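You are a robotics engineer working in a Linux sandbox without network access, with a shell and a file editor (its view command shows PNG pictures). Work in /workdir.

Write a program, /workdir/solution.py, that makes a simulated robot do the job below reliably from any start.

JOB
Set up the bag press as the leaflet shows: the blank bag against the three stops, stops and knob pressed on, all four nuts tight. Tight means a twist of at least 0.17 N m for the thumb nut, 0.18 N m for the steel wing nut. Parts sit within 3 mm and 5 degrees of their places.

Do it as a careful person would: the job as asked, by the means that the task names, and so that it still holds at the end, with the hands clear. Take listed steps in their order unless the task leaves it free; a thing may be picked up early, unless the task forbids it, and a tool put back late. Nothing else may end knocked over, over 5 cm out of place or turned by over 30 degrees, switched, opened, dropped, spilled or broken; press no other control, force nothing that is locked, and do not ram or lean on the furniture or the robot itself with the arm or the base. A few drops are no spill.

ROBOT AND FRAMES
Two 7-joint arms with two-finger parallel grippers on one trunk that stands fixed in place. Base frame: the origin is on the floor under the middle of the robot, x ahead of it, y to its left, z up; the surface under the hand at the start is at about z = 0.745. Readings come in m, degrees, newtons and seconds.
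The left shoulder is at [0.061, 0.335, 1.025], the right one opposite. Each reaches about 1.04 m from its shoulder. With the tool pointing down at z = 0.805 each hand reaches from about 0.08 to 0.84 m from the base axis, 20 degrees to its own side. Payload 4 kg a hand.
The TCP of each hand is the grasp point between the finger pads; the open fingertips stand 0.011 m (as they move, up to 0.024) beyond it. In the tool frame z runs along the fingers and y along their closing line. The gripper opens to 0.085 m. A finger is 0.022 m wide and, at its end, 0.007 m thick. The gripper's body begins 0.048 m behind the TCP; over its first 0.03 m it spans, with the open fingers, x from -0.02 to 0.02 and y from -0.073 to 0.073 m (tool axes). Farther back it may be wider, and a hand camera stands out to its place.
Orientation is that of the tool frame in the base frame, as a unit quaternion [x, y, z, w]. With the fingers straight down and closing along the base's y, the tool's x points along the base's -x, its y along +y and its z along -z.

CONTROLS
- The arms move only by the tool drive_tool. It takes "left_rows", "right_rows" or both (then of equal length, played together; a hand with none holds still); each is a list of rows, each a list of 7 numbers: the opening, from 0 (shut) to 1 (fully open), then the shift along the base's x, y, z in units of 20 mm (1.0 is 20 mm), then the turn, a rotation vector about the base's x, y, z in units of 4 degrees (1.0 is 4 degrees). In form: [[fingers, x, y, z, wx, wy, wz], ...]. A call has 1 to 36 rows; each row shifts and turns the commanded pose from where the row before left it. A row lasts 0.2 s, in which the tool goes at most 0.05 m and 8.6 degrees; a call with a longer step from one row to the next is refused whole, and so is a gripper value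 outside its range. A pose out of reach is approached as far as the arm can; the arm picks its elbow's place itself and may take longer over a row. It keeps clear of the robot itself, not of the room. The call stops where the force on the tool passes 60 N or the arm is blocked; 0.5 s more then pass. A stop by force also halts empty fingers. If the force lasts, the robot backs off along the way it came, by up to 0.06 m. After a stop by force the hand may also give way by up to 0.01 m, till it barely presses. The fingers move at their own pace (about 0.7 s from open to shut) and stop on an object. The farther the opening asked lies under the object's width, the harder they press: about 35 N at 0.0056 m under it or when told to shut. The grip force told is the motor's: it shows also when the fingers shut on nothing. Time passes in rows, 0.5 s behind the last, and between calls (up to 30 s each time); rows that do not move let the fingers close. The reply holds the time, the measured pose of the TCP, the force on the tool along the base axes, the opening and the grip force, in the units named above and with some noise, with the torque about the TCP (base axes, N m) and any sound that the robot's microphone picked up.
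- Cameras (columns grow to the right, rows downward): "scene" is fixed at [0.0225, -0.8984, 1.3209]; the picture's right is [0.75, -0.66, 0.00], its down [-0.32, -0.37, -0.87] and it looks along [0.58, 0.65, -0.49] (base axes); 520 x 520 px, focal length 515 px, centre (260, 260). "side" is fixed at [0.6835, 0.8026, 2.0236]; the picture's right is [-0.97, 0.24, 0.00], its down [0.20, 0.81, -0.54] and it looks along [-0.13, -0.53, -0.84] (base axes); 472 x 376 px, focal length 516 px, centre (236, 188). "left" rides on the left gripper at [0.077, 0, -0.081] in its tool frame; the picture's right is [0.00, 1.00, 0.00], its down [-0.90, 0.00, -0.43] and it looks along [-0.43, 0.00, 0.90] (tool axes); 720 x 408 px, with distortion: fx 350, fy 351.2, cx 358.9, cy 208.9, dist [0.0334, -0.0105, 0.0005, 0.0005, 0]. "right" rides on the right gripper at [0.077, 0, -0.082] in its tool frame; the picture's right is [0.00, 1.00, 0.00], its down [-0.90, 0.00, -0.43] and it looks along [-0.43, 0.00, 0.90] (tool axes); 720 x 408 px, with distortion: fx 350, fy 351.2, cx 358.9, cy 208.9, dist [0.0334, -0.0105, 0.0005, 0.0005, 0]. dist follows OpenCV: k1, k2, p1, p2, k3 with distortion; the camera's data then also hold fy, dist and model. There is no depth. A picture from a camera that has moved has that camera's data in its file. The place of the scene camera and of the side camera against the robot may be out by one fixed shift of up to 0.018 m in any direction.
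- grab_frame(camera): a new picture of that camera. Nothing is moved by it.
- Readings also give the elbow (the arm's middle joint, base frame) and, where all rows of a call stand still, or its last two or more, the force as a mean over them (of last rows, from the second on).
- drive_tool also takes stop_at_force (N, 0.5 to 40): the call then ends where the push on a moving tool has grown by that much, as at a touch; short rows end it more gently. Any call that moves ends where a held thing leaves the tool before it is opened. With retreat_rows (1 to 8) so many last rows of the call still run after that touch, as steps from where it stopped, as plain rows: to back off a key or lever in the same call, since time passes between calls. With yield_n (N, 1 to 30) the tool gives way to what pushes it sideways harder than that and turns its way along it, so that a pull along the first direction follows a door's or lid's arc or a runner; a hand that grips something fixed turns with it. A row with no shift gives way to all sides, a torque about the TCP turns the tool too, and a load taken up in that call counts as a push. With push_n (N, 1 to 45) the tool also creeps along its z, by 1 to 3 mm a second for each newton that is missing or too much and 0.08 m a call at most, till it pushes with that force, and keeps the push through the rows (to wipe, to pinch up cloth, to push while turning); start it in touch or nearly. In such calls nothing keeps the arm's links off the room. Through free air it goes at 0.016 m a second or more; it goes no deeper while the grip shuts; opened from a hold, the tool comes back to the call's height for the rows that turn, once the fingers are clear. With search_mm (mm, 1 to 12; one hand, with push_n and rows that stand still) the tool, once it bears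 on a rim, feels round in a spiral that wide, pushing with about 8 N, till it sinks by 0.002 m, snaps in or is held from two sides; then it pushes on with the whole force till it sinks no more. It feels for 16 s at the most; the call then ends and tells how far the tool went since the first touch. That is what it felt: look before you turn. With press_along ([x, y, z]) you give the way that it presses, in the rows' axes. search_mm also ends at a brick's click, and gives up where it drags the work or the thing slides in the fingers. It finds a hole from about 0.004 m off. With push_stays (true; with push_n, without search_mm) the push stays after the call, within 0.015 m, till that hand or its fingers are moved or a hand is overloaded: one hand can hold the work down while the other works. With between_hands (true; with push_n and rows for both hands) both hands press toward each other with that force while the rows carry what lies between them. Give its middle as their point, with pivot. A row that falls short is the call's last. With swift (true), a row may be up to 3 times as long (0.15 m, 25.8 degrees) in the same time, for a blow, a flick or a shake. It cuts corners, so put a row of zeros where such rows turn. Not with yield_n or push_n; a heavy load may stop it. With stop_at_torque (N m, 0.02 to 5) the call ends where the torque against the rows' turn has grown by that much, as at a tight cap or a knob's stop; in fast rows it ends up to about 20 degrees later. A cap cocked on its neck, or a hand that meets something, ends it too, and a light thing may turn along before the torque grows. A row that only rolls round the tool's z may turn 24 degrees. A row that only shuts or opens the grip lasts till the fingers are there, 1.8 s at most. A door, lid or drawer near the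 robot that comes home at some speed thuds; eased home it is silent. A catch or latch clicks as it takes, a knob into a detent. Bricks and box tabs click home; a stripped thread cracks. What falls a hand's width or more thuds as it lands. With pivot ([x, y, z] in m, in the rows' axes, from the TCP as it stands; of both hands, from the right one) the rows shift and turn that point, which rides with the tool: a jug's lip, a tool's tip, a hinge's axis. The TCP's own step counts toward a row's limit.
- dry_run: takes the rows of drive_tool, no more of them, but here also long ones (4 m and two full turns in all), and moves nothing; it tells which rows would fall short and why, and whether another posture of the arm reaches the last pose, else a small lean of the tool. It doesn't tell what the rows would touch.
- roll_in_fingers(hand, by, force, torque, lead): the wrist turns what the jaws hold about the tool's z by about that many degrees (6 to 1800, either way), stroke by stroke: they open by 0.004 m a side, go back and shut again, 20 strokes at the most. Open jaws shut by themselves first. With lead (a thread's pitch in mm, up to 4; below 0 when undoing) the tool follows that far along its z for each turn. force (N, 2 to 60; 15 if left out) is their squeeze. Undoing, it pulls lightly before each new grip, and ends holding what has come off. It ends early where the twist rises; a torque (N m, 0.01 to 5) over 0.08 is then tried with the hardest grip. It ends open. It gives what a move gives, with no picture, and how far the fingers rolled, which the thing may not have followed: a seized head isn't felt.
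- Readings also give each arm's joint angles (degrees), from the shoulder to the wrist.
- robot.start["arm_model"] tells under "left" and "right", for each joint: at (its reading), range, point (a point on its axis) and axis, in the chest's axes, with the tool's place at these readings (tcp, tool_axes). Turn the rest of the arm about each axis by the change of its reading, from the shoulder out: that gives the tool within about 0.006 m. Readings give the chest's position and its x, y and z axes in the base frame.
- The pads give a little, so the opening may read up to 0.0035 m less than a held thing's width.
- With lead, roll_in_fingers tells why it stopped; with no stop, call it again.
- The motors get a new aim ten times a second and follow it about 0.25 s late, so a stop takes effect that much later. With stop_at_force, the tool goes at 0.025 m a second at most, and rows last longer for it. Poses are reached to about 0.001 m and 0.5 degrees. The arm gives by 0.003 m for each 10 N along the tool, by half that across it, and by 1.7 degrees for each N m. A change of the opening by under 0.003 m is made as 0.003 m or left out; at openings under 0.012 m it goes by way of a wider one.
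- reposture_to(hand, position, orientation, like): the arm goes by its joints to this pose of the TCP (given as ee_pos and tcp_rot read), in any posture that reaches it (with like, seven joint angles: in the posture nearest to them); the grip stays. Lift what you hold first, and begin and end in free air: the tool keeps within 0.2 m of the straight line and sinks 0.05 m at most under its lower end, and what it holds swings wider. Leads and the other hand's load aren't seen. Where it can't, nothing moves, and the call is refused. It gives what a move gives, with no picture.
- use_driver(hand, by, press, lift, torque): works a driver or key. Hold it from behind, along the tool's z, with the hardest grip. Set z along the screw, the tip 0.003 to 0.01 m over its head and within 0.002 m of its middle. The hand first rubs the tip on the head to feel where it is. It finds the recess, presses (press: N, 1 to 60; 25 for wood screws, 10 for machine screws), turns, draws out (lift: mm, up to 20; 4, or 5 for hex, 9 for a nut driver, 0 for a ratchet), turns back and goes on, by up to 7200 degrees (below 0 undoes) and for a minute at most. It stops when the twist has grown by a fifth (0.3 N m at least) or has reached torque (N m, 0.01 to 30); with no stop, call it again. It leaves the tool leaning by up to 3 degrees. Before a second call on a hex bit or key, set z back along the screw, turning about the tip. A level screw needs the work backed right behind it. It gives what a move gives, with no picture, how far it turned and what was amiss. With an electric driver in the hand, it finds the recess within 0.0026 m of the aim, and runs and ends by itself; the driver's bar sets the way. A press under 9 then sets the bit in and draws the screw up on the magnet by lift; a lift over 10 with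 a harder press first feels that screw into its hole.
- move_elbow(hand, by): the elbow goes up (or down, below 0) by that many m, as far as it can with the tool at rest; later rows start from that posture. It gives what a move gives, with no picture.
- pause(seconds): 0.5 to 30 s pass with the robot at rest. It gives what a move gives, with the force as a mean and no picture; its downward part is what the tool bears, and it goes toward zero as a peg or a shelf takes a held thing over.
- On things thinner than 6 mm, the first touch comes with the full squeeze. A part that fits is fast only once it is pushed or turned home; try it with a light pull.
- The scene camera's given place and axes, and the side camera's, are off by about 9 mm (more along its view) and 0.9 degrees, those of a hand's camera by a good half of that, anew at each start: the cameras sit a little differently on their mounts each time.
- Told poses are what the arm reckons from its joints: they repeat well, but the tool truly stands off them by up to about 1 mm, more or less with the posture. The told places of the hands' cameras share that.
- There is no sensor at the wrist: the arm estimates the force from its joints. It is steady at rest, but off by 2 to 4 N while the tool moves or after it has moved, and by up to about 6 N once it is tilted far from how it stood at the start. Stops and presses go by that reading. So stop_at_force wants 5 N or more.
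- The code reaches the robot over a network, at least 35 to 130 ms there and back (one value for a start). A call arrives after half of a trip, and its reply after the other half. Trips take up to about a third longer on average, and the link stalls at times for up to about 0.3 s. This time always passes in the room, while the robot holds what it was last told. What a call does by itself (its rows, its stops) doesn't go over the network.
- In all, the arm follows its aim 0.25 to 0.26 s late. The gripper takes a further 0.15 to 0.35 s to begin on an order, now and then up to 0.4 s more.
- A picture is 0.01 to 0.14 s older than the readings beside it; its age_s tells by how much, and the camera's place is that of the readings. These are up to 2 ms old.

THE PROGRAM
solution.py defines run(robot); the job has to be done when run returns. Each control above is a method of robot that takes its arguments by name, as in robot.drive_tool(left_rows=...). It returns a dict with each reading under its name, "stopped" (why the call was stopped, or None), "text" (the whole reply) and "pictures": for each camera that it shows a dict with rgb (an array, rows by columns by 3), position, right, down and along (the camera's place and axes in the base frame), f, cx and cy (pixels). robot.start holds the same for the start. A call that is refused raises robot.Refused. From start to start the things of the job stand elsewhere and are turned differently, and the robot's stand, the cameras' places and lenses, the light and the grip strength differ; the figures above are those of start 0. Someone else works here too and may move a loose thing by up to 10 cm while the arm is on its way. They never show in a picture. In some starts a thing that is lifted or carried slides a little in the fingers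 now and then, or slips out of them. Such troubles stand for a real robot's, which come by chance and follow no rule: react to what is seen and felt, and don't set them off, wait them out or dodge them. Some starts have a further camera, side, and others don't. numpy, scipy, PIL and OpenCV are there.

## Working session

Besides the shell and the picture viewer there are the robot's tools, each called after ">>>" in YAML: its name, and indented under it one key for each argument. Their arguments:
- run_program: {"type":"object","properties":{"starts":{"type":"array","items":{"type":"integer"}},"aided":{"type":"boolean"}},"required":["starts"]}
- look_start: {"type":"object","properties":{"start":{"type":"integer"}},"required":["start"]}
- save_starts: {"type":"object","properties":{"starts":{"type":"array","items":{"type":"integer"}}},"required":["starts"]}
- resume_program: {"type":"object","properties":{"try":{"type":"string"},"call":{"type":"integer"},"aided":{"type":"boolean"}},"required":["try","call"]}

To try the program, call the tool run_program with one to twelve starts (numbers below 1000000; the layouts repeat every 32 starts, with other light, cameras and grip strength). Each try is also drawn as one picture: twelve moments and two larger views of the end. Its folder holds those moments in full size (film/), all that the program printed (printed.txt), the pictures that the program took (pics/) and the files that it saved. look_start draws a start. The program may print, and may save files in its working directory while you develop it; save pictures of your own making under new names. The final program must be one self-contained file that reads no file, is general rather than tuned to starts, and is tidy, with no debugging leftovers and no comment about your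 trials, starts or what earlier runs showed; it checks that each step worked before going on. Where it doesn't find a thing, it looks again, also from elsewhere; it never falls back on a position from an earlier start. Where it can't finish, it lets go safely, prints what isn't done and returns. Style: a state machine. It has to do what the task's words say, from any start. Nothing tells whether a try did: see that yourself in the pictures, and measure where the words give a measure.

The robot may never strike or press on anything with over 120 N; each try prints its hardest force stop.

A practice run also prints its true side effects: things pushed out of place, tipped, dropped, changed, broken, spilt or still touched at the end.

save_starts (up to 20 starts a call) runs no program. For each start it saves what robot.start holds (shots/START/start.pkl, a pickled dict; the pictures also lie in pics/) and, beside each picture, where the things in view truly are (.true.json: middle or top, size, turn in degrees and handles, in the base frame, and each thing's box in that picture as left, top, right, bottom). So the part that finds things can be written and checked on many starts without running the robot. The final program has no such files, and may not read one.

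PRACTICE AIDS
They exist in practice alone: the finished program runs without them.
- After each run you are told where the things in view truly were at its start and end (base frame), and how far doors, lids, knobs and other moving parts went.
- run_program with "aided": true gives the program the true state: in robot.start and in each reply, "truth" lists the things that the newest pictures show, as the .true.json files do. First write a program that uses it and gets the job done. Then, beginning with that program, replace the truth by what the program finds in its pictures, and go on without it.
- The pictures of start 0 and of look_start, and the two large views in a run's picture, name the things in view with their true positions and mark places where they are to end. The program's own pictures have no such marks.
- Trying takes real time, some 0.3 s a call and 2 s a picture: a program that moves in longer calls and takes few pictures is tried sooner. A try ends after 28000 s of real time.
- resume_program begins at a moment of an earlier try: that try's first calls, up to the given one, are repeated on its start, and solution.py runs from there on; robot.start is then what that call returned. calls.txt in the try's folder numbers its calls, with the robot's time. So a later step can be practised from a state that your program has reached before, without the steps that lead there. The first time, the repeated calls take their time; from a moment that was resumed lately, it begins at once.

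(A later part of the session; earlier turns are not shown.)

```bash
cd /workdir; cat src/g_plan.py
```

```text
# ---------------------------------------------------------------- planning ways and looks

SIGHT = np.array([-np.sin(np.radians(19)), 0, np.cos(np.radians(19))])


def route(world, arm, goal, load=None):
    """Waypoints from the arm's aim to the goal that keep the hand and its load clear of everything, or None."""
    hand = hand_boxes(max(arm.opening, arm.asked_opening), min(arm.opening, arm.asked_opening))

    def clearance(pose):
        if load is None:
            return world.clearance(hand, pose)
        return min(world.clearance(hand, pose, load), world.clearance(load.shape.boxes, pose @ load.in_hand, load))

    def above(pose, z, back):
        p = np.r_[pose.p[:2] + back * unit(arm.shoulder + 0.3 * X - pose.p)[:2], max(z, pose.p[2])]
        return Pose(p, pose.R)

    start = arm.aim
    ends = [(end.p, clearance(end)) for end in (start, goal)]
    enough = min(0.018, 0.005 + 0.08 * distance(start, goal))
    ways = [[goal]] + [[above(start, z, back), above(goal, z, back), goal]
                       for z in (0.84, 0.87, 0.91, 0.96, 1.02, 1.08) for back in (0, 0.06, 0.15)]
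    for way in ways:
        poses = [pose for pose, _ in arm.course(way, 0.015, 6)]
        spans = arm.posture(np.array([pose.p for pose in poses]), np.array([pose.R for pose in poses]))[0]
        if 0.25 < spans.min() and spans.max() < 0.73 and all(
                clearance(pose) >= min(enough, *(gap - MM + 0.2 * np.linalg.norm(pose.p - p) for p, gap in ends)) for pose in poses):
            return way
    return None


def viewpoint(world, arm, target, span, yaw=None, *but, along=Z):
    """A pose of the tool from which its camera sees the target, or None: about this far off, with this yaw, along this line."""
    options = []
    for new_yaw, tip, more in itertools.product(range(-180, 180, 15), (-20, -10, 0, 10, 20), (0, 0.04, 0.1)):
        for away in (0, 12, 24, 36):
            outward = np.cross(unit((target - arm.shoulder) * (1, 1, 0)), Z)
            R = turn(outward, away) @ turn(Z, new_yaw) @ turn(Y, -tip) @ DOWN
            turned = abs(wrap(new_yaw - (arm.yaw if yaw is None else yaw))) / (150 if yaw is None else 20)
            options.append((target - R @ (CAMERA_PLACE + (span + more) * SIGHT), R, turned + abs(tip) / 30 + away / 15 + more / 0.04))
    p, R, cost = map(np.array, zip(*options))
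    cost += arm.strain(p, R) + 5 * ramp(np.abs(R @ SIGHT @ along), 0.6, 0.25)
    around = target + box(-12, 12, -12, 12, 0, 5) * MM
    for i in np.argsort(cost)[:min(400, np.isfinite(cost).sum())]:
        pose = Pose(p[i], R[i])
        if world.clearance(hand_boxes(FULL_OPENING), pose, enough=0.03) >= 0.025 and not any(
                thing.shape.hides(thing.pose.inv(around), thing.pose.inv(pose(CAMERA_PLACE))).any()
                for thing in world.others(*but) if thing.shape.radius > 0.05 and thing.shape.gaps(thing.pose.inv([target]))[0] > 0.02):
            return pose
    return None


# ---------------------------------------------------------------- planning grasps

PLAY = 5 * MM
HOVER = 0.05
# Ways to open the fingers round a thing, the roomiest first: play on each side, shift along the closing line, and a cost.
GAPES = [(PLAY, 0, 0), (3 * MM, 0, 0.7), (3.5 * MM, 2 * MM, 1.5), (3.5 * MM, -2 * MM, 1.5)]


def footing(kind, grasps, pose, level, easy_lean):
    """By grasp and by the thing's symmetry: what the tool's lean costs; infinite where the hand would meet this level."""
    p, R = grasps.at([pose @ same for same in kind.same])
    lean = np.degrees(np.arccos(np.clip(-R[..., 2, 2], -1, 1)))
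    cost = np.where((lean < 2.6 * easy_lean) & (np.abs(R[..., 2, 1]) < 0.5), (lean / easy_lean) ** 2, np.inf)
    for width in np.unique(grasps.width):
        chosen = np.isfinite(cost) & (grasps.width == width)[:, None]
        heights = p[chosen][:, 2:] + R[chosen][:, 2] @ box_corners(hand_boxes(width + 2 * PLAY, width)).T - level
        cost[chosen] += np.where((heights[:, :48].min(1) > 1.4 * MM) & (heights[:, 48:].min(1) > 8 * MM), 0, np.inf)
    return cost


def way_out(tool):
    """The direction nearest to upward in which the fingers can leave what lies between them."""
    return unit(Z - tool.R[:, 1] * tool.R[2, 1])


def roomiest_gape(world, tool, width, *but):
    """How the fingers can open at this pose and leave it: (play, shift, cost), with an infinite cost if they cannot."""
    for play, shift, cost in GAPES:
        boxes, pose = hand_boxes(width + 2 * play, width), tool.shifted(shift * tool.R[:, 1])
        body = world.clearance(boxes[6:], pose, *but) - 4 * MM
        if body < -2 * MM:
            break
        gap = min(body, world.clearance(boxes[:6], pose, *but))
        if gap > 0.7 * MM:
            gap = min(gap, *(world.clearance(boxes, pose.shifted(rise * way_out(pose)), *but) for rise in (0.012, 0.03)))
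        if gap > 0.7 * MM:
            return play, shift, cost + ramp(gap, 4 * MM, MM)
    return 0.0, 0.0, np.inf


def steadiness(kind, resting):
    """How steadily the thing stands like this: the width of its foot against its height."""
    corners = resting(kind.shape.corners)
    foot = corners[corners[:, 2] < 0.3 * MM, :2]
    return min(np.ptp(foot @ turn(Z, yaw)[:2, 0]) for yaw in range(0, 180, 10)) / corners[:, 2].max()


class End:
    """One end of a transfer: what each grasp costs an arm with the thing at this pose."""

    def __init__(self, world, arm, thing, grasps, pose, cost, rise=HOVER):
        self.world, self.arm, self.thing, self.grasps = world, arm, thing, grasps
        self.poses = [pose @ same for same in thing.kind.same]
        self.cost, self.gapes = cost.copy(), {}
        rows, columns = np.nonzero(np.isfinite(cost))
        rotations = np.array([pose.R for pose in self.poses])[columns]
        p = np.array([pose.p for pose in self.poses])[columns] + np.einsum("nij,nj->ni", rotations, grasps.p[rows])
        R = rotations @ grasps.R[rows]
        self.cost[rows, columns] += np.maximum(arm.strain(p, R), arm.strain(p + rise * Z, R))

    def best(self, grasp):
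        """The thing's pose that suits the grasp best, with the fingers' play and shift there."""
        column = self.cost[grasp].argmin()
        return self.poses[column], *self.gapes[grasp, column]

    def check(self, grasp):
        """Charges the grasp for how near the hand comes to other things; tells whether that was known already."""
        column = self.cost[grasp].argmin()
        if (grasp, column) in self.gapes:
            return True
        tool = self.poses[column] @ self.grasps[grasp]
        *self.gapes[grasp, column], cost = roomiest_gape(self.world, tool, self.grasps.width[grasp], self.thing)
        self.cost[grasp, column] += cost
        return False


@dataclasses.dataclass
class Transfer:
    """How an arm takes a thing from one pose to another; `take` and `hold` are the tool's poses in the thing's frame."""
    arm: Arm
    start: Pose
    goal: Pose
    take: Pose
    hold: Pose
    width: float
    first_opening: float
    last_opening: float
    cost: float
    final: bool = True
    rough: bool = False


def grasp_costs(start, goal):
    return start.grasps.cost + start.cost.min(1) + goal.cost.min(1)


def cheapest_transfer(start, goal, limit=np.inf):
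    """The cheapest transfer between two ends of one arm, or None if there is none under the limit."""
    while True:
        total = grasp_costs(start, goal)
        grasp = total.argmin()
        if total[grasp] >= limit:
            return None
        if start.check(grasp) and goal.check(grasp):
            (first, play, shift), (last, last_play, last_shift) = start.best(grasp), goal.best(grasp)
            width = goal.grasps.width[grasp]
            return Transfer(start.arm, first, last, start.grasps[grasp] @ Pose(shift * Y), goal.grasps[grasp], width,
                            start.grasps.width[grasp] + 2 * play, width + 2 * (last_play - abs(last_shift)), total[grasp])


def turns_of(kind, resting, step):
    """The resting in all its distinct turns about the upright."""
    period = 360 // sum(angle_between(same.R @ resting.R[2], resting.R[2]) < 1 for same in kind.same)
    return [placed(yaw=yaw) @ resting for yaw in range(0, period, step)]


def detours(kind, footings, goal_footing, toll):
    """For each resting, about what it costs to reach the goal from it by setting the thing down at least once more."""
    def between(a, b):
        return (kind.holds.cost + a.min(1) + b.min(1)).min()

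    hops = np.array([[between(a, b) for b in footings] for a in footings]) + toll + 1
    onward = np.array([between(a, goal_footing) for a in footings])
    for _ in range(2):
        onward = np.minimum(onward, (hops + onward).min(1))
    return (hops + onward).min(1)


def plan_transfer(world, arms, thing, goal, entry, toll):
    """The next transfer on the thing's cheapest way to the goal; every setting down on the way costs the toll."""
    kind = thing.kind
    start_footing = footing(kind, kind.takes, thing.pose, thing.pose(thing.shape.corners)[:, 2].min(), 30)
    goal_footing = footing(kind, kind.holds, goal, PLATE_LEVEL, 15)
    starts = [End(world, arm, thing, kind.takes, thing.pose, start_footing + bias) for arm, bias in arms.items()]
    goals = [End(world, arm, thing, kind.holds, goal, goal_footing, entry + 0.02) for arm in arms]
    chosen, least = None, 21 + 3 * toll
    for start, end in zip(starts, goals):
        transfer = cheapest_transfer(start, end, least)
        if transfer:
            chosen, least = transfer, transfer.cost
    if least < toll + 1 or kind is BAG:
        return chosen

    footings = [footing(kind, kind.holds, resting, 0, 30) + 1.5 * ramp(steadiness(kind, resting), 0.3, 0.05) for resting in kind.restings]
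    rest_costs, options = detours(kind, footings, goal_footing, toll), []
    wishes = [thing.place, (0.5, 0)] + [arm.easy_spot for arm in arms]
    for spot, (resting, stand, detour) in itertools.product(world.free_spots(thing, wishes), zip(kind.restings, footings, rest_costs)):
        if np.isfinite(start_footing.min(1) + stand.min(1)).any():
            for way in turns_of(kind, resting, 30):
                stages = [End(world, arm, thing, kind.holds, way.shifted(spot), stand) for arm in arms]
                onward = min(detour, *(grasp_costs(stage, end).min() for stage, end in zip(stages, goals)))
                options += [(grasp_costs(start, stage).min() + toll + onward, onward, start, stage, stages, detour)
                            for start, stage in zip(starts, stages)]
    for bound, onward, start, stage, stages, detour in sorted(options, key=lambda option: option[0])[:150]:
        if bound >= least - 0.2:
            break
        if world.has_room(thing, stage.poses[0]):
            transfer = cheapest_transfer(start, stage, least - toll - onward)
            if transfer:
                limit = min(detour, least - toll - transfer.cost)
                nexts = [cheapest_transfer(a, b, limit) for a, b in zip(stages, goals)]
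                total = transfer.cost + toll + min([detour] + [onward.cost for onward in nexts if onward])
                if total < least:
                    chosen, least, transfer.final = transfer, total, False
    return chosen


def plan_moving_aside(world, arms, thing):
    """A transfer that sets the thing down on a free spot, lying as it does now; or None."""
    kind, resting, transfers = thing.kind, nearest_resting(thing.kind, thing.pose)[0], []
    start_footing = footing(kind, kind.takes, thing.pose, thing.pose(thing.shape.corners)[:, 2].min(), 30)
    stand = footing(kind, kind.holds, resting, 0, 30)
    for arm, bias in arms.items():
        start = End(world, arm, thing, kind.takes, thing.pose, start_footing + bias)
        spot = world.free_spots(thing, [arm.easy_spot], MAT_LEVEL)[0]
        transfers += [cheapest_transfer(start, End(world, arm, thing, kind.holds, way.shifted(spot), stand), 12)
                      for way in turns_of(kind, resting, 30) if world.has_room(thing, way.shifted(spot))]
    return min((dataclasses.replace(transfer, final=False) for transfer in transfers if transfer), key=lambda it: it.cost, default=None)


def rough_grips(thing):
    """All level closing lines across the thing, whatever its faces: (cost, the tool's pose, the width)."""
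    points = thing.pose(thing.shape.points)
    low, high = points[:, 2].min(), points[:, 2].max()
    for yaw, lean, share, ahead in itertools.product(range(0, 360, 15), range(-45, 46, 15), (0.15, 0.35, 0.6), (-12, -6, 0, 6, 12)):
        R = turn(Z, yaw) @ turn(Y, lean) @ DOWN
        tips = np.r_[(thing.place + ahead * MM * turn(Z, yaw)[:, 0])[:2], low + share * (high - low) + 6 * MM * abs(R[2, 0])]
        local = (points - tips) @ R
        across = local[(np.abs(local[:, 0]) < 11 * MM) & (local[:, 2] < -MM), 1]
        if len(across) > 5 and np.ptp(across) < 0.07:
            width = np.ptp(across)
            tool = Pose(tips + R @ (0, across.min() + width / 2, -fingertip(width)), R)
            yield abs(ahead) / 6 + 3 * share + abs(lean) / 30 + width / 0.02, tool, width


def plan_rough_transfer(world, arms, thing):
    """For a thing that no proper grasp reaches: a transfer that carries it, as it lies, to a freer spot; or None."""
    options = [(cost + bias + arm.strain(np.array([tool.p, tool.p + HOVER * Z]), np.array([tool.R] * 2)).max(), arm, tool, width)
               for cost, tool, width in rough_grips(thing) for arm, bias in arms.items()]
    foot = np.r_[thing.place[:2], thing.pose(thing.shape.corners)[:, 2].min()]
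    spots = {arm: world.free_spots(thing, [arm.easy_spot], MAT_LEVEL)[0] for arm in arms}
    for cost, arm, tool, width in sorted((option for option in options if option[0] < np.inf), key=lambda option: option[0]):
        if box_gaps(tool.inv(thing.pose(thing.shape.points)), hand_boxes(width + 2 * PLAY)).min() > 2 * MM:
            play, shift, extra = roomiest_gape(world, tool, width, thing)
            yaws = (0, 45, -45, 90, -90) if np.linalg.norm(spots[arm] - foot) > 0.04 else (60, -60, 120, -120)
            for yaw in yaws * bool(extra < np.inf):
                goal, hold = thing.pose.turned(turn(Z, yaw), foot).shifted(spots[arm] - foot), thing.pose.inv @ tool
                put = goal @ hold
                if arm.strain(put.p, put.R) < 2 and roomiest_gape(world, put, width, thing)[0] == PLAY:
                    return Transfer(arm, thing.pose, goal, hold @ Pose(shift * Y), hold, width, width + 2 * play, width + 2 * PLAY,
                                    cost + extra, False, True)
    return None


def plan_righting(world, arms, nut):
    """For a wing nut that lies flat: a transfer by its wing tips that stands it up, or nearly so; or None.

    The wing tips lie so low that the fingers have to brush the ground with their corners.
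    """
    tips = nut.pose(np.array([(-19.7, 0, 18), (19.7, 0, 18)]) * MM)
    width, floor = np.linalg.norm((tips[1] - tips[0])[:2]), world.ground(tips).max()
    across = unit((tips[1] - tips[0]) * (1, 1, 0))
    ahead = np.cross(Z, across) * np.sign(np.cross(Z, across) @ nut.pose.R[:, 2])
    options = []
    for arm, bias in arms.items():
        spots = world.free_spots(nut, [nut.place, arm.easy_spot], MAT_LEVEL)
        for lean, short, spot, yaw in itertools.product(range(0, 50, 5), (0, 7, 14), spots, range(-150, 181, 30)):
            R = turn(Z, heading(ahead)) @ turn(Y, lean) @ DOWN
            corner = np.r_[tips.mean(0)[:2], floor + 4.3 * MM] + 6.35 * MM * ramp(lean, 30, 0) * ahead
            tool, swing = Pose(corner - R @ (6.35 * MM, 0, fingertip(width) - 4.65 * MM), R), nut.pose.tilt - short
            if swing - lean < 66:
                goal = Pose(R=turn(Z, yaw) @ turn(np.cross(ahead, Z), swing) @ nut.pose.R)
                goal = goal.shifted(spot - goal(nut.shape.corners)[:, 2].min() * Z)
                put = goal @ nut.pose.inv @ tool
                options.append((bias + (lean / 30) ** 2 + (short / 12) ** 2 + ((swing - lean) / 55) ** 4 + abs(yaw) / 180
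                                + np.linalg.norm(spot - nut.place) / 0.3 + arm.strain(tool.p, tool.R) + arm.strain(put.p, put.R),
                                arm, tool, goal))
    for cost, arm, tool, goal in sorted((option for option in options if option[0] < np.inf), key=lambda option: option[0])[:300]:
        (play, shift, extra), hold = roomiest_gape(world, tool.raised(3.5 * MM), width, nut), nut.pose.inv @ tool
        if extra < np.inf and roomiest_gape(world, goal @ hold, width, nut)[0] == PLAY:
            return Transfer(arm, nut.pose, goal, hold @ Pose(shift * Y), hold, width, width + 2 * play, width + 2 * PLAY, cost + extra, False)
    return None


def plan_putting_aside(world, arm, thing):
    """A pose in which the arm can set down the thing as it now holds it, or None."""
    options = []
    hand = hand_boxes(arm.opening + 2 * PLAY, arm.opening)
    for spot, resting, same, yaw in itertools.product(world.free_spots(thing, [thing.place, arm.easy_spot]),
                                                      thing.kind.restings, thing.kind.same, range(0, 360, 30)):
        pose = placed(*spot, yaw) @ resting @ same
        tool = pose @ thing.in_hand.inv
        lean = angle_between(tool.R[:, 2], -Z)
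        if lean < 70:
            options.append((lean / 20 + np.linalg.norm(spot - thing.place) / 0.2 + arm.strain(tool.p, tool.R), pose))
    for cost, pose in sorted(options, key=lambda option: option[0]):
        if np.isfinite(cost) and world.has_room(thing, pose) and world.clearance(hand, pose @ thing.in_hand.inv, thing) > 0.3 * MM:
            return pose
    return None


# ---------------------------------------------------------------- planning presses and strokes

def fingertip_stance(world, arms, point, *but, reach=np.zeros(3)):
    """An arm and a pose at which its shut fingertips bear on the point from above and can go on by `reach`, or None."""
    options = []
    for (arm, bias), yaw, lean in itertools.product(arms.items(), range(0, 360, 15), (0, 12, -12, 22, -22, 32, -32, 42, -42)):
        R = turn(Z, yaw) @ turn(Y, lean) @ DOWN
        corner = np.array([6.35 * MM * np.sign(-R[2, 0]) * (lean != 0), 0, fingertip(0) - 4.65 * MM])
        p = point + 4.65 * MM * Z - R @ corner
        strain = arm.strain(np.array([p, p + reach, p + 0.03 * Z]), np.array([R] * 3)).max()
        options.append((bias + strain + (lean / 22) ** 2 + abs(wrap(yaw - arm.yaw)) / 360, arm, Pose(p, R)))
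    for cost, arm, pose in sorted(options, key=lambda option: option[0]):
        if np.isfinite(cost) and all(world.clearance(hand_boxes(0), pose.shifted(shift + 4 * MM * Z), *but) > 3 * MM
                                     for shift in (0 * reach, reach)):
            return arm, pose
    return None


def hover_pose(world, arm, thing, tool, landmarks):
    """A pose near this one of the tool from which its camera sees most of the landmarks past the held thing."""
    ahead = unit(tool.R[:, 0] * (1, 1, 0))
    hand, options = hand_boxes(arm.opening), [(0.0, tool)]
    for (back, aside), rise in itertools.product(((0.05, 0), (0.03, 0), (0, 0), (0.02, 0.07), (0.02, -0.07), (-0.04, 0.05), (-0.04, -0.05)),
                                                 (0, 0.03, 0.07)):
        pose = tool.shifted(-back * ahead + aside * np.cross(Z, ahead) + rise * Z)
        held, eye = pose @ thing.in_hand, pose(CAMERA_PLACE)
        if arm.strain(pose.p, pose.R) < np.inf and min(world.clearance(hand, pose, thing), world.clearance(thing.shape.boxes, held, thing)) > 0.01:
            sight = pose.inv(landmarks) - CAMERA_PLACE
            shown = (np.abs(np.degrees(np.arctan2(-sight[:, 0], sight[:, 2])) - 25) < 27) & (np.abs(sight[:, 1]) < 0.9 * sight[:, 2])
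            for shape, at in ((thing.shape, held), (finger_shape(round(arm.opening / MM)), pose)):
                shown &= ~shape.hides(at.inv(landmarks), at.inv(eye), 3 * MM)
            options.append(((shown * unit(eye - landmarks)[:, 2] / np.linalg.norm(sight, axis=1)).sum(), pose))
    return max(options, key=lambda option: option[0])[1]


class Strokes:
    """The tool's poses round a nut, by their yaw; the lean either turns with the nut or stays toward the shoulder."""

    def __init__(self, world, arm, nut, height, opening, lean, carried):
        self.arm, self.lean, self.carried = arm, lean, carried
        self.tips, self.reach = nut.pose.p + height * Z, fingertip(0.022)
        self.outward = unit((nut.pose.p - arm.shoulder) * (1, 1, 0))
        yaws = heading(self.outward) + np.arange(-160, 161, 10)
        poses = [self.at(yaw) for yaw in yaws]
        free = [arm.strain(pose.p, pose.R) < 2.6 and abs(arm.winding(pose, yaw)) < 166
                and world.clearance(hand_boxes(opening), pose, nut) > 2 * MM for pose, yaw in zip(poses, yaws)]
        runs = [[yaw for _, yaw in run] for ok, run in itertools.groupby(zip(free, yaws), key=lambda pair: pair[0]) if ok]
        run = max(runs, key=len, default=[0])
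        self.last, self.first = run[0], run[-1]

    def at(self, yaw, rise=0.0):
        if self.carried:
            R = turn(Z, yaw) @ turn(Y, self.lean) @ DOWN
        else:
            R = turn(np.cross(self.outward, Z), self.lean) @ turn(Z, yaw) @ DOWN
        return Pose(self.tips + rise * Z - self.reach * R[:, 2], R)

    def sweep(self, start, end, rise, gently=False, **options):
        """Turns the tool from one yaw to another."""
        step = 8 if gently or self.carried and self.lean else 20
        yaws = np.linspace(start, end, 2 + int(abs(end - start) / step))
        self.arm.move(self.at(start, rise)) if distance(self.arm.aim, self.at(start, rise)) > 0.2 * MM else None
        return self.arm.move(*[self.at(yaw, rise) for yaw in yaws[1:]], swing=step + 0.3, **options)


def plan_strokes(world, arms, nut, height, opening, carried):
    """The widest and least leaning strokes that an arm can make round the nut, or None."""
    leans = (0, -10, -16, -22, -28, 22) if carried else (0, 4, 8, 12, 16)
    enough = 60 if carried else 230
    options = []
    for (arm, bias), lean in itertools.product(arms.items(), leans):
        strokes = Strokes(world, arm, nut, height, opening, lean, carried)
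        if strokes.first - strokes.last >= enough:
            options.append((bias + abs(lean) / 6 + 300 / (strokes.first - strokes.last), strokes))
    return min(options, key=lambda option: option[0], default=(0, None))[1]
```

```bash
cd /workdir; sed -n 1,330p src/h_job.py
```

```text
# ---------------------------------------------------------------- the job

# Places to look at (mm, plate's frame), each with the yaw of the hand.
SURVEY = {"left": [(-330, -60, -90), (-330, 90, 0), (-330, -70, 0), (-330, 230, 90), (-350, 270, 0), (-330, -40, 90),
                   (-110, 30, 45), (-60, 230, 150)],
          "right": [(360, -80, -90), (380, 200, -90), (380, 210, 0), (380, 30, 0), (380, -120, 0), (360, -50, 90),
                    (20, 0, -45), (150, 230, -150)]}
PINS_OF = {PLATE: PLATE_PINS, BAR: BAR_PINS, SCREEN: SCREEN_PINS}
BAG_EDGE = -59.2 * MM
THREAD_PITCH = 1 * MM
MOST_TROUBLES, MOST_ROUNDS = 8, 14


class Trouble(Exception):
    """Something did not go as planned."""


class Step:
    """One part to be fitted: its place on its base, and how far above that place it first meets the base (mm).

    A part that has to be pressed or screwed home stays perched above its place till then.
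    """

    def __init__(self, kind, base, spot, entry, perch=0.0, yaw=0.0):
        self.kind, self.base, self.spot = kind, base, placed(*np.multiply(spot, MM), yaw)
        self.entry, self.perch = entry * MM, perch * MM
        self.troubles = self.rounds = self.stagings = self.searches = 0

    def covers(self, points, margin):
        """Which of these points of the base lie under the part in its place, or within the margin round it."""
        points, corners = self.spot.inv(points)[..., :2], self.kind.shape.corners[:, :2]
        return ((points > corners.min(0) - margin) & (points < corners.max(0) + margin)).all(-1)

    def pins(self):
        """The shape of the base's pins at the part's place, or None."""
        pins = [pin for pin in PINS_OF[self.base] if self.covers(pin.mean(0) * MM, 0.018)]
        return Shape(pins, step=0.7) if pins and self.kind is not BAG else None


def leaflet_steps():
    return ([Step(STOP, PLATE, (*xy, 0), 9, 3) for xy in STOP_PINS]
            + [Step(REST, PLATE, (*xy, 0), 14) for xy in REST_PLACES]
            + [Step(BLOCK, PLATE, (*xy, 0), 40) for xy in HINGE_STUDS]
            + [Step(BAR, PLATE, (0, 94.7, 0), 21)]
            + [Step(KEEPER, PLATE, (*xy, 21), 19) for xy in HINGE_STUDS]
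            + [Step(THUMB_NUT, PLATE, (*xy, 30), 10, 6.5) for xy in HINGE_STUDS]
            + [Step(BAG, PLATE, (19, -1.7, 0), 18), Step(SCREEN, BAR, (0, -95.3, 3), 19)]
            + [Step(JAW, BAR, (*xy, 23), 21) for xy in BAR_STUDS]
            + [Step(WING_NUT, BAR, (*xy, 31.3), 12.7, 9, 90) for xy in BAR_STUDS]
            + [Step(KNOB, SCREEN, (0, -85, 20), 9, 3), Step(SQUEEGEE, PLATE, (0, SLOT_Y, 0), 18)])


class Job:
    """The state machine.  A state is a method that returns the next state, or raises Trouble."""

    def __init__(self, robot):
        self.robot, self.world, self.steps = robot, World(), leaflet_steps()
        self.arms = [Arm(robot, side) for side in ("left", "right")]
        self.arm = self.thing = self.obstacle = self.transfer = self.target = self.lost_at = None
        self.holding = self.plate_in_doubt = False

    def run(self, state):
        while state:
            try:
                state = state()
            except (Trouble, self.robot.Refused) as trouble:
                print(f"{self.step.kind.name}: {trouble}")
                self.step.troubles += 1
                state = None if state == self.give_up else self.recover if self.step.troubles < MOST_TROUBLES else self.give_up

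    @property
    def step(self):
        return self.steps[0]

    @property
    def goal(self):
        return self.world.one(self.step.base).pose @ self.step.spot

    def favouring(self, arm, by):
        return {other: by * (other is not arm) for other in self.arms}

    def nearest_arm(self, place):
        return min(self.arms, key=lambda arm: np.linalg.norm(arm.shoulder - place))

    # ------------------------------------------------------------ moving and looking

    def use(self, arm):
        """Makes this the working arm, with the other one out of its way."""
        if self.arm not in (None, arm):
            self.park()
        self.arm = arm

    def park(self):
        self.go(Pose(self.arm.shoulder + 0.29 * X + 0.21 * self.arm.outward + 0.03 * Z, DOWN))

    def go(self, pose, opening=None):
        """Takes the hand, and what it holds, through free air to the pose."""
        arm, load = self.arm, self.thing if self.holding else None
        if opening is not None:
            arm.asked_opening = opening
        for attempt in range(3):
            way = route(self.world, arm, pose, load)
            if way and arm.move(*way, pace=0.028 if load else 0.045) and distance(arm.aim, arm.pose) < 6 * MM:
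                arm.trim()
                arm.raise_elbow()
                return
            log("go failed", bool(way), arm.reply["stopped"], pose.p - arm.pose.p)  #DEV
            arm.take_pose_as_aim()
            self.check_hold()
            arm.raise_elbow()
            if attempt or not way:
                retreat = Pose(arm.shoulder + (0.36, 0, 0.09), tool_rotation(arm.yaw))
                arm.move(*route(self.world, arm, retreat, load) or [arm.aim.raised(0.05)])
                arm.unwind()
        raise Trouble("the arm found no way")

    def descend(self, above, below, force, pace):
        """Goes straight down from one pose to the other; tells whether it met nothing on the way."""
        return self.arm.move(above, below, pace=pace, stop_at_force=force)

    def check_hold(self):
        if self.holding and self.arm.opening < self.transfer.width - 5 * MM:
            held = self.arm.pose @ self.thing.in_hand
            lowest = held(self.thing.shape.corners)[:, 2].min()
            self.thing.pose, self.holding = held.raised(self.world.ground(held.p[None], self.thing)[0] - lowest), False
            raise Trouble("it slipped out of the fingers")

    def look_at(self, place, span, yaw=None, *but, along=Z):
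        """Two views of the place, from a little apart."""
        arm, pose = self.arm, viewpoint(self.world, self.arm, place, span, yaw, *but, along=along)
        if not pose:
            raise Trouble("there is no view of it")
        self.go(pose, FULL_OPENING)
        views = [arm.look()]
        others = [pose.shifted(side * 0.05 * pose.R[:, 1]) for side in (1, -1)]
        other = min(others, key=lambda it: arm.strain(it.p, it.R) - 99 * self.world.clearance(hand_boxes(FULL_OPENING), it))
        self.go(other if arm.strain(other.p, other.R) < np.inf else pose.raised(0.03))
        return views + [arm.look()]

    def tour(self, arm, spots, span):
        """Pictures of these spots; those that the arm cannot get to see are left out."""
        pictures = []
        for x, y, yaw in spots:
            target = self.world.plate.pose((x * MM, y * MM, 0.06 if abs(yaw) == 150 else -PLATE_THICKNESS))
            pose = viewpoint(self.world, arm, target, span, yaw)
            if pose:
                self.use(arm)
                self.go(pose, FULL_OPENING)
                pictures.append(arm.picture())
        return pictures

    def sight_base(self, views):
        """Puts the step's base where these views show it; that cancels the errors of the arm and its camera."""
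        base, pins = self.world.one(self.step.base), self.step.pins
        views = self.world.dress(views, base, *self.world.all(PINS))
        pose = slid_onto_edges(views, [base.shape, pins] if pins else [base.shape], base.pose, 8 * MM)
        if pins:
            pose, score = centred_on_pins(views, pins, pose)
        else:
            pose = fit(views, base.shape, pose, (1.5, 1.5, 0.02, 0.01, 0.01, 0.1), (3, 2, 2))
            score = edge_score(views, base.shape, pose)
        log("base", ((pose @ self.step.spot).p - self.goal.p) / MM, score)  #DEV
        show("base", views[0], (pins or base.shape, pose))  #DEV
        if score < 0.4 - 0.04 * self.step.troubles:
            self.plate_in_doubt = True
            raise Trouble(f"the {base.kind.name} is not where it was seen")
        self.plate_in_doubt |= distance(pose, base.pose) > 4 * MM
        motion = pose @ base.pose.inv
        self.world.shift(base, motion)
        return motion

    def sight_in_place(self, views):
        """Tells whether these views show the part at the step's place or perched over it; if so, its pose is set."""
        thing, step = self.thing, self.step
        views = self.world.dress(views, thing)
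        starts = [slid_onto_edges(views, [thing.shape], self.goal @ placed(z=rise, yaw=yaw), 4 * MM)
                  for rise in {0, step.perch} for yaw in (range(0, 180, 10) if step.kind is WING_NUT else [0])]
        fits = [fit(views, thing.shape, start, (2, 2, 2, 1.5, 1.5, 5), (6, 4, 3, 2, 2)) for start in starts]
        seen = best(Thing(thing.kind, pose, edge_score(views, thing.shape, pose)) for pose in fits)
        log("in place", (seen.place - self.goal(thing.shape.centre)) / MM, rotation_vector(seen.pose.R @ self.goal.R.T), seen.rating, colour_score(views, thing.kind, seen.pose))  #DEV
        show("check", views[0], (thing.shape, seen.pose))  #DEV
        if seen.rating < 0.45 or colour_score(views, thing.kind, seen.pose) < 0.3 or not self.at_place(seen):
            return False
        thing.pose = seen.pose
        return True

    # ------------------------------------------------------------ states: finding things

    def find_plate(self):
        """Looks from where the hands start, from their easy postures, and then from ever higher up."""
        views = [arm.view(self.robot.start["pictures"][arm.side]) for arm in self.arms]
        for rise in (0, 0.06, 0.12):
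            for arm in self.arms:
                arm.move(arm.aim.shifted(rise * (Z - arm.outward))) if rise else arm.unwind()
                views.append(arm.look())
            for view in views:
                view.grey = colour_cast(view.smooth[view.open_area > 0][::50])
            self.world.spot_plate(views)
            if self.world.plate:
                return self.survey
        return self.give_up

    def survey(self):
        """Tours the bench with both cameras, calibrates them on those pictures, and finds all the things."""
        world, views = self.world, []
        for arm in self.arms:
            pictures = self.tour(arm, SURVEY[arm.side], 0.28)
            if not calibrate(arm, pictures):
                raise Trouble(f"the {arm.side} camera does not make out its fingers")
            bench = world.plate.pose(np.random.default_rng(0).uniform((0.26, -0.18, -0.018), (0.46, 0.37, -0.018), (300, 3)) * (-arm.outward[1], 1, 1))
            own = [arm.view(picture) for picture in pictures]
            arm.grey = colour_cast(np.vstack([view.sample(view.project(bench)[None])[0][view.sees(bench)] for view in own]))
            views += [arm.view(picture) for picture in pictures]
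        world.spot_fixtures(views)
        world.spot_loose_things(views, LOOSE_KINDS)
        log_world(world)  #DEV
        return self.choose

    def choose(self):
        """Picks the part for the leaflet's next step."""
        world = self.world
        world.hunches = [hunch for hunch in world.hunches if any(map(world.missing, hunch[1]))]
        if not self.steps:
            return self.finish
        if self.plate_in_doubt:
            return self.track_plate
        if world.hunches:
            return self.follow_hunch
        if not world.loose(self.step.kind):
            return self.search
        self.step.rounds += 1
        self.thing = min(world.loose(self.step.kind), key=lambda thing: (
            not self.at_place(thing), not self.in_the_way(thing), thing.troubles, thing is not self.thing,
            thing.pose.tilt + 50 * np.linalg.norm(thing.place - self.goal.p)))
        if self.obstacle in world.things:
            self.thing = self.obstacle
        elif not self.in_the_way(self.thing):
            self.thing = next(filter(self.in_the_way, world.loose(*SMALL_KINDS)), self.thing)
        return self.inspect if self.step.rounds <= MOST_ROUNDS else self.give_up

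    def in_the_way(self, thing):
        """Whether the thing lies at, under or next to the step's place."""
        return self.step.covers((self.world.one(self.step.base).pose.inv @ thing.pose)(thing.shape.points), 8 * MM).any()

    def at_place(self, thing):
        """Whether the thing sits at the step's place, or perches over it."""
        if thing.kind is not self.step.kind:
            return False
        apart = thing.place - self.goal(thing.shape.centre)
        if thing.kind is BAG:
            return thing.pose.tilt < 20 and np.linalg.norm(apart) < 0.06
        turned = min(np.linalg.norm(rotation_vector((thing.pose @ same).R @ self.goal.R.T)) for same in thing.kind.same)
        return (np.linalg.norm(apart[:2]) < 4.5 * MM and -3 * MM < apart[2] < self.step.perch + 3 * MM
                and (thing.pose.tilt < 9 if self.step.perch else turned < 5))

    def follow_hunch(self):
        """Takes a close look at the likeliest of the patches that were unclear from afar."""
        self.world.hunches.sort(key=lambda hunch: hunch[0])
        _, kinds, place = self.world.hunches.pop()
        if viewpoint(self.world, self.nearest_arm(place), place, 0.17):
            self.use(self.nearest_arm(place))
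            seen = self.world.spot_at(self.look_at(place, 0.17), kinds, place)
            log("hunch", place, seen and (seen.kind.name, seen.rating))  #DEV
        return self.choose

    def search(self):
        """Looks for the missing part: round where it was last, else over the whole bench, from new sides each time."""
        step, views = self.step, []
        if self.lost_at is not None:
            x, y, _ = self.world.plate.pose.inv(self.lost_at) / MM
            tours = {self.nearest_arm(self.lost_at): [(x, y - 50, 0), (x, y + 50, 0), (x - 50, y, 90), (x + 50, y, -90)]}
            self.lost_at = None
        elif step.searches < 3:
            step.searches += 1
            tours = {arm: [(x * -arm.outward[1], y, (-45, 45, 110)[step.searches - 1] * arm.outward[1])
                           for x, y in ((100, -160), (300, -130), (470, -130), (470, 60), (300, 60), (470, 260), (300, 260), (100, 60))]
                     for arm in self.arms}
        else:
            return self.give_up
        for arm, spots in tours.items():
            views += [arm.view(picture) for picture in self.tour(arm, spots, 0.26)]
        self.world.spot_loose_things(views, [step.kind])
        self.world.spot_loose_things(views, [step.kind] * (not self.world.loose(step.kind)), True)
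        log_world(self.world)  #DEV
        return self.choose

    def next_transfer(self, arms):
        world, thing, step, goal = self.world, self.thing, self.step, self.goal
        if step.kind is BAG:
            goal = goal @ Pose((4 * MM, BAG_EDGE + 8 * MM, 59 * MM), turn(X, 90))
        if thing.kind is not step.kind or thing is self.obstacle:
            transfer = plan_moving_aside(world, arms, thing)
        elif thing.kind is WING_NUT and abs(thing.pose.R[2, 1]) > 0.6:
            transfer = plan_righting(world, arms, thing)
        else:
            transfer = plan_transfer(world, arms, thing, goal, step.entry, 3 * (1 + step.stagings))
        return transfer or plan_rough_transfer(world, arms, thing)

    def inspect(self):
        """Takes a close look at the part, with the hand that is to pick it up."""
        thing, yaw = self.thing, None
        transfer = None if self.at_place(thing) else self.next_transfer(self.favouring(self.arm, 0.3))
        if transfer and thing.kind in SMALL_KINDS:
            yaw = yaw_and_lean((transfer.start @ transfer.take).R)[0]
        self.use(transfer.arm if transfer else self.nearest_arm(thing.place))
        views = self.look_at(thing.place, 0.15 + thing.shape.radius, yaw, thing, along=thing.telling_line)
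        if thing.kind is self.step.kind and self.in_the_way(thing) and self.sight_in_place(views):
            return self.fasten
        place, line = thing.place, thing.telling_line
        there = self.world.spot_again(views, thing)
        log("inspect", thing.kind.name, there and ((thing.place - place) / MM, thing.pose.p, thing.pose.yaw, thing.pose.tilt, thing.rating))  #DEV
        show("inspect", views[0], (thing.shape, thing.pose))  #DEV
        if not there:
            self.lost_at = place
            raise Trouble("it is not where it was seen")
        if self.at_place(thing):
            return self.fasten
        return self.plan if np.linalg.norm(thing.place - place) < 0.03 and abs(thing.telling_line @ line) > 0.8 else self.choose

    def plan(self):
        """Plans the part's next transfer; if no hand gets at it, its nearest neighbour is to be moved first."""
        thing = self.thing
        self.transfer = self.next_transfer(self.favouring(self.arm, 2))
        if not self.transfer:
            self.obstacle = self.world.nearest_obstacle(thing)
            raise Trouble(f"no hand can take the {thing.kind.name}")
        log_transfer(self.transfer)  #DEV
```

```bash
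cd /workdir; sed -n 331,657p src/h_job.py
```

```text
        self.use(self.transfer.arm)
        return self.sight_bar if thing.kind is SCREEN and self.transfer.final else self.grasp

    def sight_bar(self):
        """The screen will hide the bar from the hand that carries it, so that hand looks at the bar first."""
        transfer, bar = self.transfer, self.world.one(BAR)
        views = self.look_at(bar.place, 0.2, yaw_and_lean((transfer.goal @ transfer.hold).R)[0])
        transfer.goal = self.sight_base(views) @ transfer.goal
        return self.grasp

    # ------------------------------------------------------------ states: moving a part

    def grasp(self):
        """Makes sure from just above that the part is still there, takes it and lifts it."""
        arm, thing, transfer = self.arm, self.thing, self.transfer
        tool = transfer.start @ transfer.take
        back = way_out(tool)
        self.go(tool.shifted(0.035 * back), transfer.first_opening)
        views = self.world.dress([arm.look()], thing)
        seen = fit(views, thing.shape, transfer.start, (2, 2, 0.02, 0.02, 0.02, 1), (6, 4, 3, 2))
        log("pregrasp", (seen(thing.shape.centre) - thing.place) / MM, rotation_vector(seen.R @ transfer.start.R.T), edge_support(views, thing.shape, seen), edge_score(views, thing.shape, seen))  #DEV
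        show("pregrasp", views[0], (thing.shape, seen))  #DEV
        if thing.kind is not BAG:
            if edge_score(views, thing.shape, seen) < 0.35:
                raise Trouble("it has been moved")
            tool = seen @ transfer.take
        if not (arm.move(tool.shifted(0.03 * back)) and arm.move(tool, pace=0.005, stop_at_force=12)):
            raise Trouble("the fingers met something on their way down")
        arm.set_opening(0 if transfer.rough else max(0, transfer.width - 8 * MM))
        log("gripped", arm.opening, transfer.width, (arm.pose.inv @ tool).p / MM)  #DEV
        if transfer.rough:
            transfer.width = max(arm.opening, 8 * MM)
        if abs(arm.opening - transfer.width + MM) > 3.5 * MM:
            raise Trouble("the fingers did not shut on it")
        thing.in_hand = Pose((arm.pose.inv @ tool).p * (1, 0, 1)) @ transfer.hold.inv
        self.holding = True
        arm.move(arm.aim.raised(0.045), pace=0.012)
        self.check_hold()
        return self.carry

    def sight_held(self, view):
        """Finds how the part sits in the fingers: as it was taken, unless the picture clearly shows that it slid."""
        thing = self.thing
        expected, axes = view.hand @ thing.in_hand, view.hand.R
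        pose = fit([view], thing.shape, expected, (1, 0.05, 0.02, 0.02, 0.1, 0.02), (5, 3, 2, 2), axes)
        starts = [expected.turned(turn(axes[:, 1], angle), view.hand.p).shifted(-drop * Z) for angle in (-8, 0, 8) for drop in (0, 4 * MM)]
        slid = max((fit([view], thing.shape, start, (5, 0.05, 5, 0.05, 10, 0.05), (10, 6, 4, 3, 2, 2), axes) for start in starts),
                   key=lambda it: edge_score([view], thing.shape, it))
        scores = [edge_score([view], thing.shape, it) for it in (pose, slid)]
        log("held", *[(axes.T @ (it(thing.shape.centre) - expected(thing.shape.centre)) / MM, axes.T @ rotation_vector(it.R @ expected.R.T)) for it in (pose, slid)], scores)  #DEV
        clearly = scores[1] > scores[0] + 0.1 + 0.2 * ramp(distance(slid, pose), 4 * MM, 1.5 * MM)
        thing.in_hand = view.hand.inv @ (slid if clearly else pose)
        show("held", view, (thing.shape, view.hand @ thing.in_hand))  #DEV
        if max(scores) < 0.25:
            raise Trouble("it has twisted in the fingers")

    def carry(self):
        """Brings the part near its target, and looks at both."""
        arm, thing, transfer, step = self.arm, self.thing, self.transfer, self.step
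        self.target = transfer.goal
        above = (self.target @ thing.in_hand.inv).raised(0.018 + step.entry * transfer.final)
        blind = thing.kind in (BAG, SCREEN) or not transfer.final
        base = self.world.one(step.base)
        self.go(above if blind else hover_pose(self.world, arm, thing, above, base.pose((step.pins or base.shape).points)))
        self.check_hold()
        if thing.kind is BAG:
            return self.lay_bag
        view = arm.look()
        if not transfer.rough:
            self.sight_held(view)
        if not transfer.final:
            step.stagings += 1
            return self.set_down
        thing.pose = view.hand @ thing.in_hand
        if not blind:
            self.target = self.sight_base([view]) @ self.target
        return self.seat

    def set_down(self):
        """Lowers the part onto the mat, for a new grip or for the other hand."""
        tool = self.target @ self.thing.in_hand.inv
        self.go(tool.raised(0.015))
        self.check_hold()
        self.arm.move(tool.raised(-0.5 * MM), pace=0.004, stop_at_force=10)
        log("set down", (self.arm.pose.p - tool.p) / MM, self.arm.reply["stopped"])  #DEV
        self.release()
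        self.obstacle = None
        return self.choose

    def seat(self):
        """Lowers the part onto its pins or into its place; where it bears on a rim, it feels for the way in."""
        arm, step, tool = self.arm, self.step, self.target @ self.thing.in_hand.inv
        above = tool.raised(step.entry + 0.01)
        self.go(above)
        self.check_hold()
        arm.move(above)
        for attempt in range(5):
            height = arm.pose.p[2] - tool.p[2]
            if attempt == 0 or height > step.entry + 3 * MM:
                arm.move(tool.raised(-0.006), pace=0.0025, stop_at_force=7)
            else:
                arm.feel_down(12)
            log("seat", (arm.pose.p - tool.p) / MM, rotation_vector(arm.pose.R @ tool.R.T), arm.force, (arm.reply["stopped"] or "")[:50])  #DEV
            self.check_hold()
            if arm.pose.p[2] - tool.p[2] < step.perch + 1.5 * MM:
                self.release()
                return self.fasten
        raise Trouble("it does not go down")

    def release(self):
        arm = self.arm
        self.thing.pose, self.holding = arm.pose @ self.thing.in_hand, False
        arm.set_opening(self.transfer.last_opening)
        if not arm.move(arm.aim.shifted(0.04 * way_out(arm.aim)), pace=0.015):
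            arm.take_pose_as_aim()

    def lay_bag(self):
        """Stands the bag just behind the front stops, and lowers it onto its back with the far finger."""
        arm, bag = self.arm, self.thing
        tool, foot = self.target @ bag.in_hand.inv, self.target((0, -57.5 * MM, 0))
        across = self.goal.R[:, 0]
        leaning = tool.turned(turn(across, -10), foot)
        arm.move(tool, leaning, pace=0.006, swing=3)
        snap("bag0", arm)  #DEV
        self.holding = False
        arm.set_opening(0.022)
        snap("bag1", arm)  #DEV
        top = self.target((0, 57.5 * MM, 0))
        tips = leaning((0, 0, fingertip(0.022) - 0.014))
        along = (tips - top) @ across * across
        arc = [Pose(foot + turn(across, -angle) @ (top - foot) + along - 0.011 * self.goal.R[:, 1] - (fingertip(0.022) - 0.014) * tool.R[:, 2], tool.R)
               for angle in range(20, 61, 5)]
        arm.move(*arc, pace=0.008, swing=3)
        snap("bag2", arm)  #DEV
        arm.move(arm.aim.shifted(0.02 * self.goal.R[:, 1]), arm.aim.shifted(0.025 * self.goal.R[:, 1] + 0.04 * Z), pace=0.006)
        bag.pose = self.goal.shifted(4 * MM * across)
        return self.align_bag

    # ------------------------------------------------------------ states: making a part fast

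    def fasten(self):
        return {STOP: self.press, KNOB: self.press, THUMB_NUT: self.screw_thumb_nut, WING_NUT: self.screw_wing_nut,
                BAG: self.align_bag}.get(self.step.kind, self.check)

    def press(self):
        """Presses the part home with the shut fingertips, listening for its snap."""
        thing = self.thing
        top = np.r_[thing.pose.p[:2], self.goal(thing.shape.corners)[:, 2].max()]
        stance = fingertip_stance(self.world, self.favouring(self.arm, 1), top, thing)
        if not stance:
            raise Trouble("no hand can press it")
        arm, pose = stance
        self.use(arm)
        self.go(pose.raised(0.015), 0)
        self.descend(pose.raised(0.014), pose.raised(-0.045), 40, 0.003)
        snapped, left = "snap" in arm.reply["text"], arm.pose.p[2] - pose.p[2]
        log("pressed", (arm.pose.p - pose.p) / MM, arm.force, snapped)  #DEV
        arm.move(pose.raised(0.03))
        if abs(left) > (3 if snapped else 1.2) * MM:
            raise Trouble("it is not home")
        thing.pose = Pose(np.r_[thing.pose.p[:2], self.goal.p[2]], self.goal.R)
        return self.check

    def begin_strokes(self, height, opening, carried):
        """Strokes round the nut as it will sit in the end, and how far above that it is now."""
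        nut = self.thing
        rise = np.clip(nut.pose.p[2] - self.goal.p[2], 0, self.step.perch)
        nut.pose = placed(*nut.pose.p[:2], self.goal.p[2], nut.pose.yaw)
        strokes = plan_strokes(self.world, self.favouring(self.arm, 1), nut, height, opening, carried)
        if not strokes:
            raise Trouble("no hand can turn it")
        log("strokes", strokes.arm.side, strokes.lean, strokes.first, strokes.last, rise / MM)  #DEV
        self.use(strokes.arm)
        return strokes, rise

    def screw_thumb_nut(self):
        """Turns the nut with the hardest grip, stroke by stroke, till the fingers slip on it."""
        strokes, rise = self.begin_strokes(6.5 * MM, 0.034, True)
        arm, first, last, tight = self.arm, strokes.first, strokes.last, 0
        self.go(strokes.at(first, rise + 0.03), 0.034)
        if not self.descend(strokes.at(first, rise + 0.028), strokes.at(first, rise), 12, 0.005):
            raise Trouble("the fingers met something on their way down")
        while rise > -5 * THREAD_PITCH:
            arm.set_opening(0.015)
            if abs(arm.opening - 0.023) > 3 * MM:
                raise Trouble("the fingers did not shut on it")
            strokes.sweep(first, last, max(rise, 0))
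            log("stroke", rise / MM, (arm.pose.p - arm.aim.p) / MM, arm.force, arm.torque)  #DEV
            twist = arm.let_go(0.034)
            log("   twist", twist)  #DEV
            tight += twist > 0.17
            if tight == 2:
                arm.move(arm.aim.raised(0.04), pace=0.015)
                return self.check
            rise -= (first - last) / 360 * THREAD_PITCH
            strokes.sweep(last, first, max(rise, 0))
        raise Trouble("it does not get tight")

    def screw_wing_nut(self):
        """Drives the wings round between the nearly shut fingers, half a turn a time, till the twist rises."""
        strokes, rise = self.begin_strokes(10 * MM, 0.047, False)
        arm, wings, last = self.arm, self.thing.pose.yaw, strokes.last + 15

        def entry():
            return strokes.first - (strokes.first - wings) % 180

        yaw = entry()
        self.go(strokes.at(yaw, rise + 0.035), 0.03)
        if not self.descend(strokes.at(yaw, rise + 0.033), strokes.at(yaw, rise), 12, 0.005):
            raise Trouble("the fingers met something on their way down")
        while rise > -5 * THREAD_PITCH:
            arm.set_opening(0.02)
            if arm.opening > 0.026:
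                raise Trouble("the wings lie across the fingers")
            through = strokes.sweep(yaw, last, max(rise, 0), rise < 2.3 * MM, stop_at_torque=0.4)
            log("stroke", rise / MM, yaw, arm.yaw, (arm.pose.p - arm.aim.p) / MM, arm.force, arm.torque, (arm.reply["stopped"] or "")[:60])  #DEV
            for _ in range(0 if through else 5):
                if arm.torque[2] < 0.42:
                    arm.move(strokes.at(arm.yaw - 3, max(rise, 0)))
                    log("   on", arm.torque[2], arm.opening)  #DEV
            rise -= max(yaw - arm.yaw - 35, 0) / 360 * THREAD_PITCH
            wings, twist = arm.yaw + 35, arm.let_go(0.047)
            log("   twist", twist)  #DEV
            if twist > 0.26:
                arm.move(arm.aim.raised(0.04), pace=0.015)
                self.thing.pose = placed(*self.thing.pose.p, wings)
                return self.check
            strokes.sweep(arm.yaw, entry(), max(rise, 0))
            yaw = entry()
        raise Trouble("it does not get tight")

    def align_bag(self):
        """Slides the bag against the three stops under a fingertip."""
        bag = self.thing
        for _ in range(6):
            views = self.look_at(self.goal.p, 0.3, 0, bag)
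            self.sight_base(views)
            goal = self.goal
            starts = [bag.pose.shifted(shift) for shift in lathe([(0, 0), (0.01, 0)], sides=4)[3:]]
            seen = best(self.world.without(bag).sight(views, BAG, start, (8, 8, 0.05, 0.02, 0.02, 4)) for start in starts)
            bag.pose, off = seen.pose, goal.inv @ seen.pose
            log("bag", off.p / MM, off.yaw, seen.rating)  #DEV
            show("bag", views[0], (bag.shape, bag.pose))  #DEV
            if seen.rating < DOUBTFUL:
                raise Trouble("it does not lie flat on the plate")
            if np.linalg.norm(off.p[:2]) < 1.2 * MM and abs(off.yaw) < 0.5:
                snap("bagdone", self.arm)  #DEV
                return self.next_step
            reach = (goal.p - bag.pose.p) * (1, 1, 0) + goal.R @ (-4 * MM, -4 * MM, 0)
            stance = fingertip_stance(self.world, self.favouring(self.arm, 1), bag.pose((0, -0.02, MM)), bag, reach=reach)
            if not stance:
                raise Trouble("no hand can slide it")
            arm, pose = stance
            self.use(arm)
            self.go(pose.raised(0.015), 0)
            arm.move(pose.raised(-3.5 * MM), pace=0.004)
            log("touch", (arm.pose.p - pose.p) / MM, arm.force)  #DEV
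            arm.move(arm.aim.shifted(reach), pace=0.002)
            log("dragged", reach / MM, arm.force)  #DEV
            arm.move(arm.aim.raised(0.03))
            bag.pose = goal
        raise Trouble("it does not come to lie against the stops")

    # ------------------------------------------------------------ states: checking, recovering, ending

    def check(self):
        """Looks whether the part sits at its place; if not, it finds out how else the part lies."""
        thing = self.thing
        views = self.look_at(thing.place, 0.15 + thing.shape.radius, None, thing)
        if not self.sight_in_place(views):
            self.lost_at = None if self.world.spot_again(views, thing) else thing.place
            self.plate_in_doubt = True
            raise Trouble("it does not sit at its place")
        return self.next_step

    def next_step(self):
        thing, goal = self.thing, self.goal
        self.plate_in_doubt |= np.linalg.norm((thing.pose.p - goal.p)[:2]) > 3 * MM
        thing.pose = placed(*goal.p, thing.pose.yaw if thing.kind is WING_NUT else goal.yaw)
        thing.base, self.obstacle = self.world.one(self.step.base), None
        self.steps.pop(0)
        return self.choose

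    def track_plate(self):
        """Looks whether the plate has been shifted."""
        self.plate_in_doubt = False
        self.world.track_plate(self.look_at(self.world.plate.pose.p, 0.36, None, *self.world.all(BAG, SCREEN)))
        return self.choose

    def recover(self):
        """Frees the hand, setting down what it holds, so that the step can begin anew."""
        arm, thing = self.arm, self.thing
        if not self.world.all(PINS):
            return self.survey if self.world.plate else self.find_plate
        if thing:
            thing.troubles += 1
        self.plate_in_doubt |= self.step.troubles % 3 == 2
        arm.take_pose_as_aim()
        if self.holding:
            arm.move(arm.aim.raised(0.05), pace=0.015)
            self.check_hold()
            self.target = plan_putting_aside(self.world, arm, thing)
            if self.target:
                return self.set_down
            return self.give_up
        if self.world.clearance(hand_boxes(arm.opening), arm.pose) < 0.01:
            arm.set_opening(min(arm.opening + 2 * PLAY, FULL_OPENING))
            arm.move(arm.aim.raised(0.04), pace=0.015)
        return self.choose

    def give_up(self):
        """Lets go of what is held where it touches down, and tells what is not done."""
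        print("Not done:", ", ".join(step.kind.name for step in self.steps))
        if self.holding:
            self.arm.move(self.arm.aim.raised(MAT_LEVEL - self.arm.aim.p[2]), pace=0.005, stop_at_force=8)
            self.release()
        if self.arm:
            self.park()

    def finish(self):
        self.park()
        print("The bag press is set up.")


def run(robot):
    job = Job(robot)
    job.run(job.find_plate)
```

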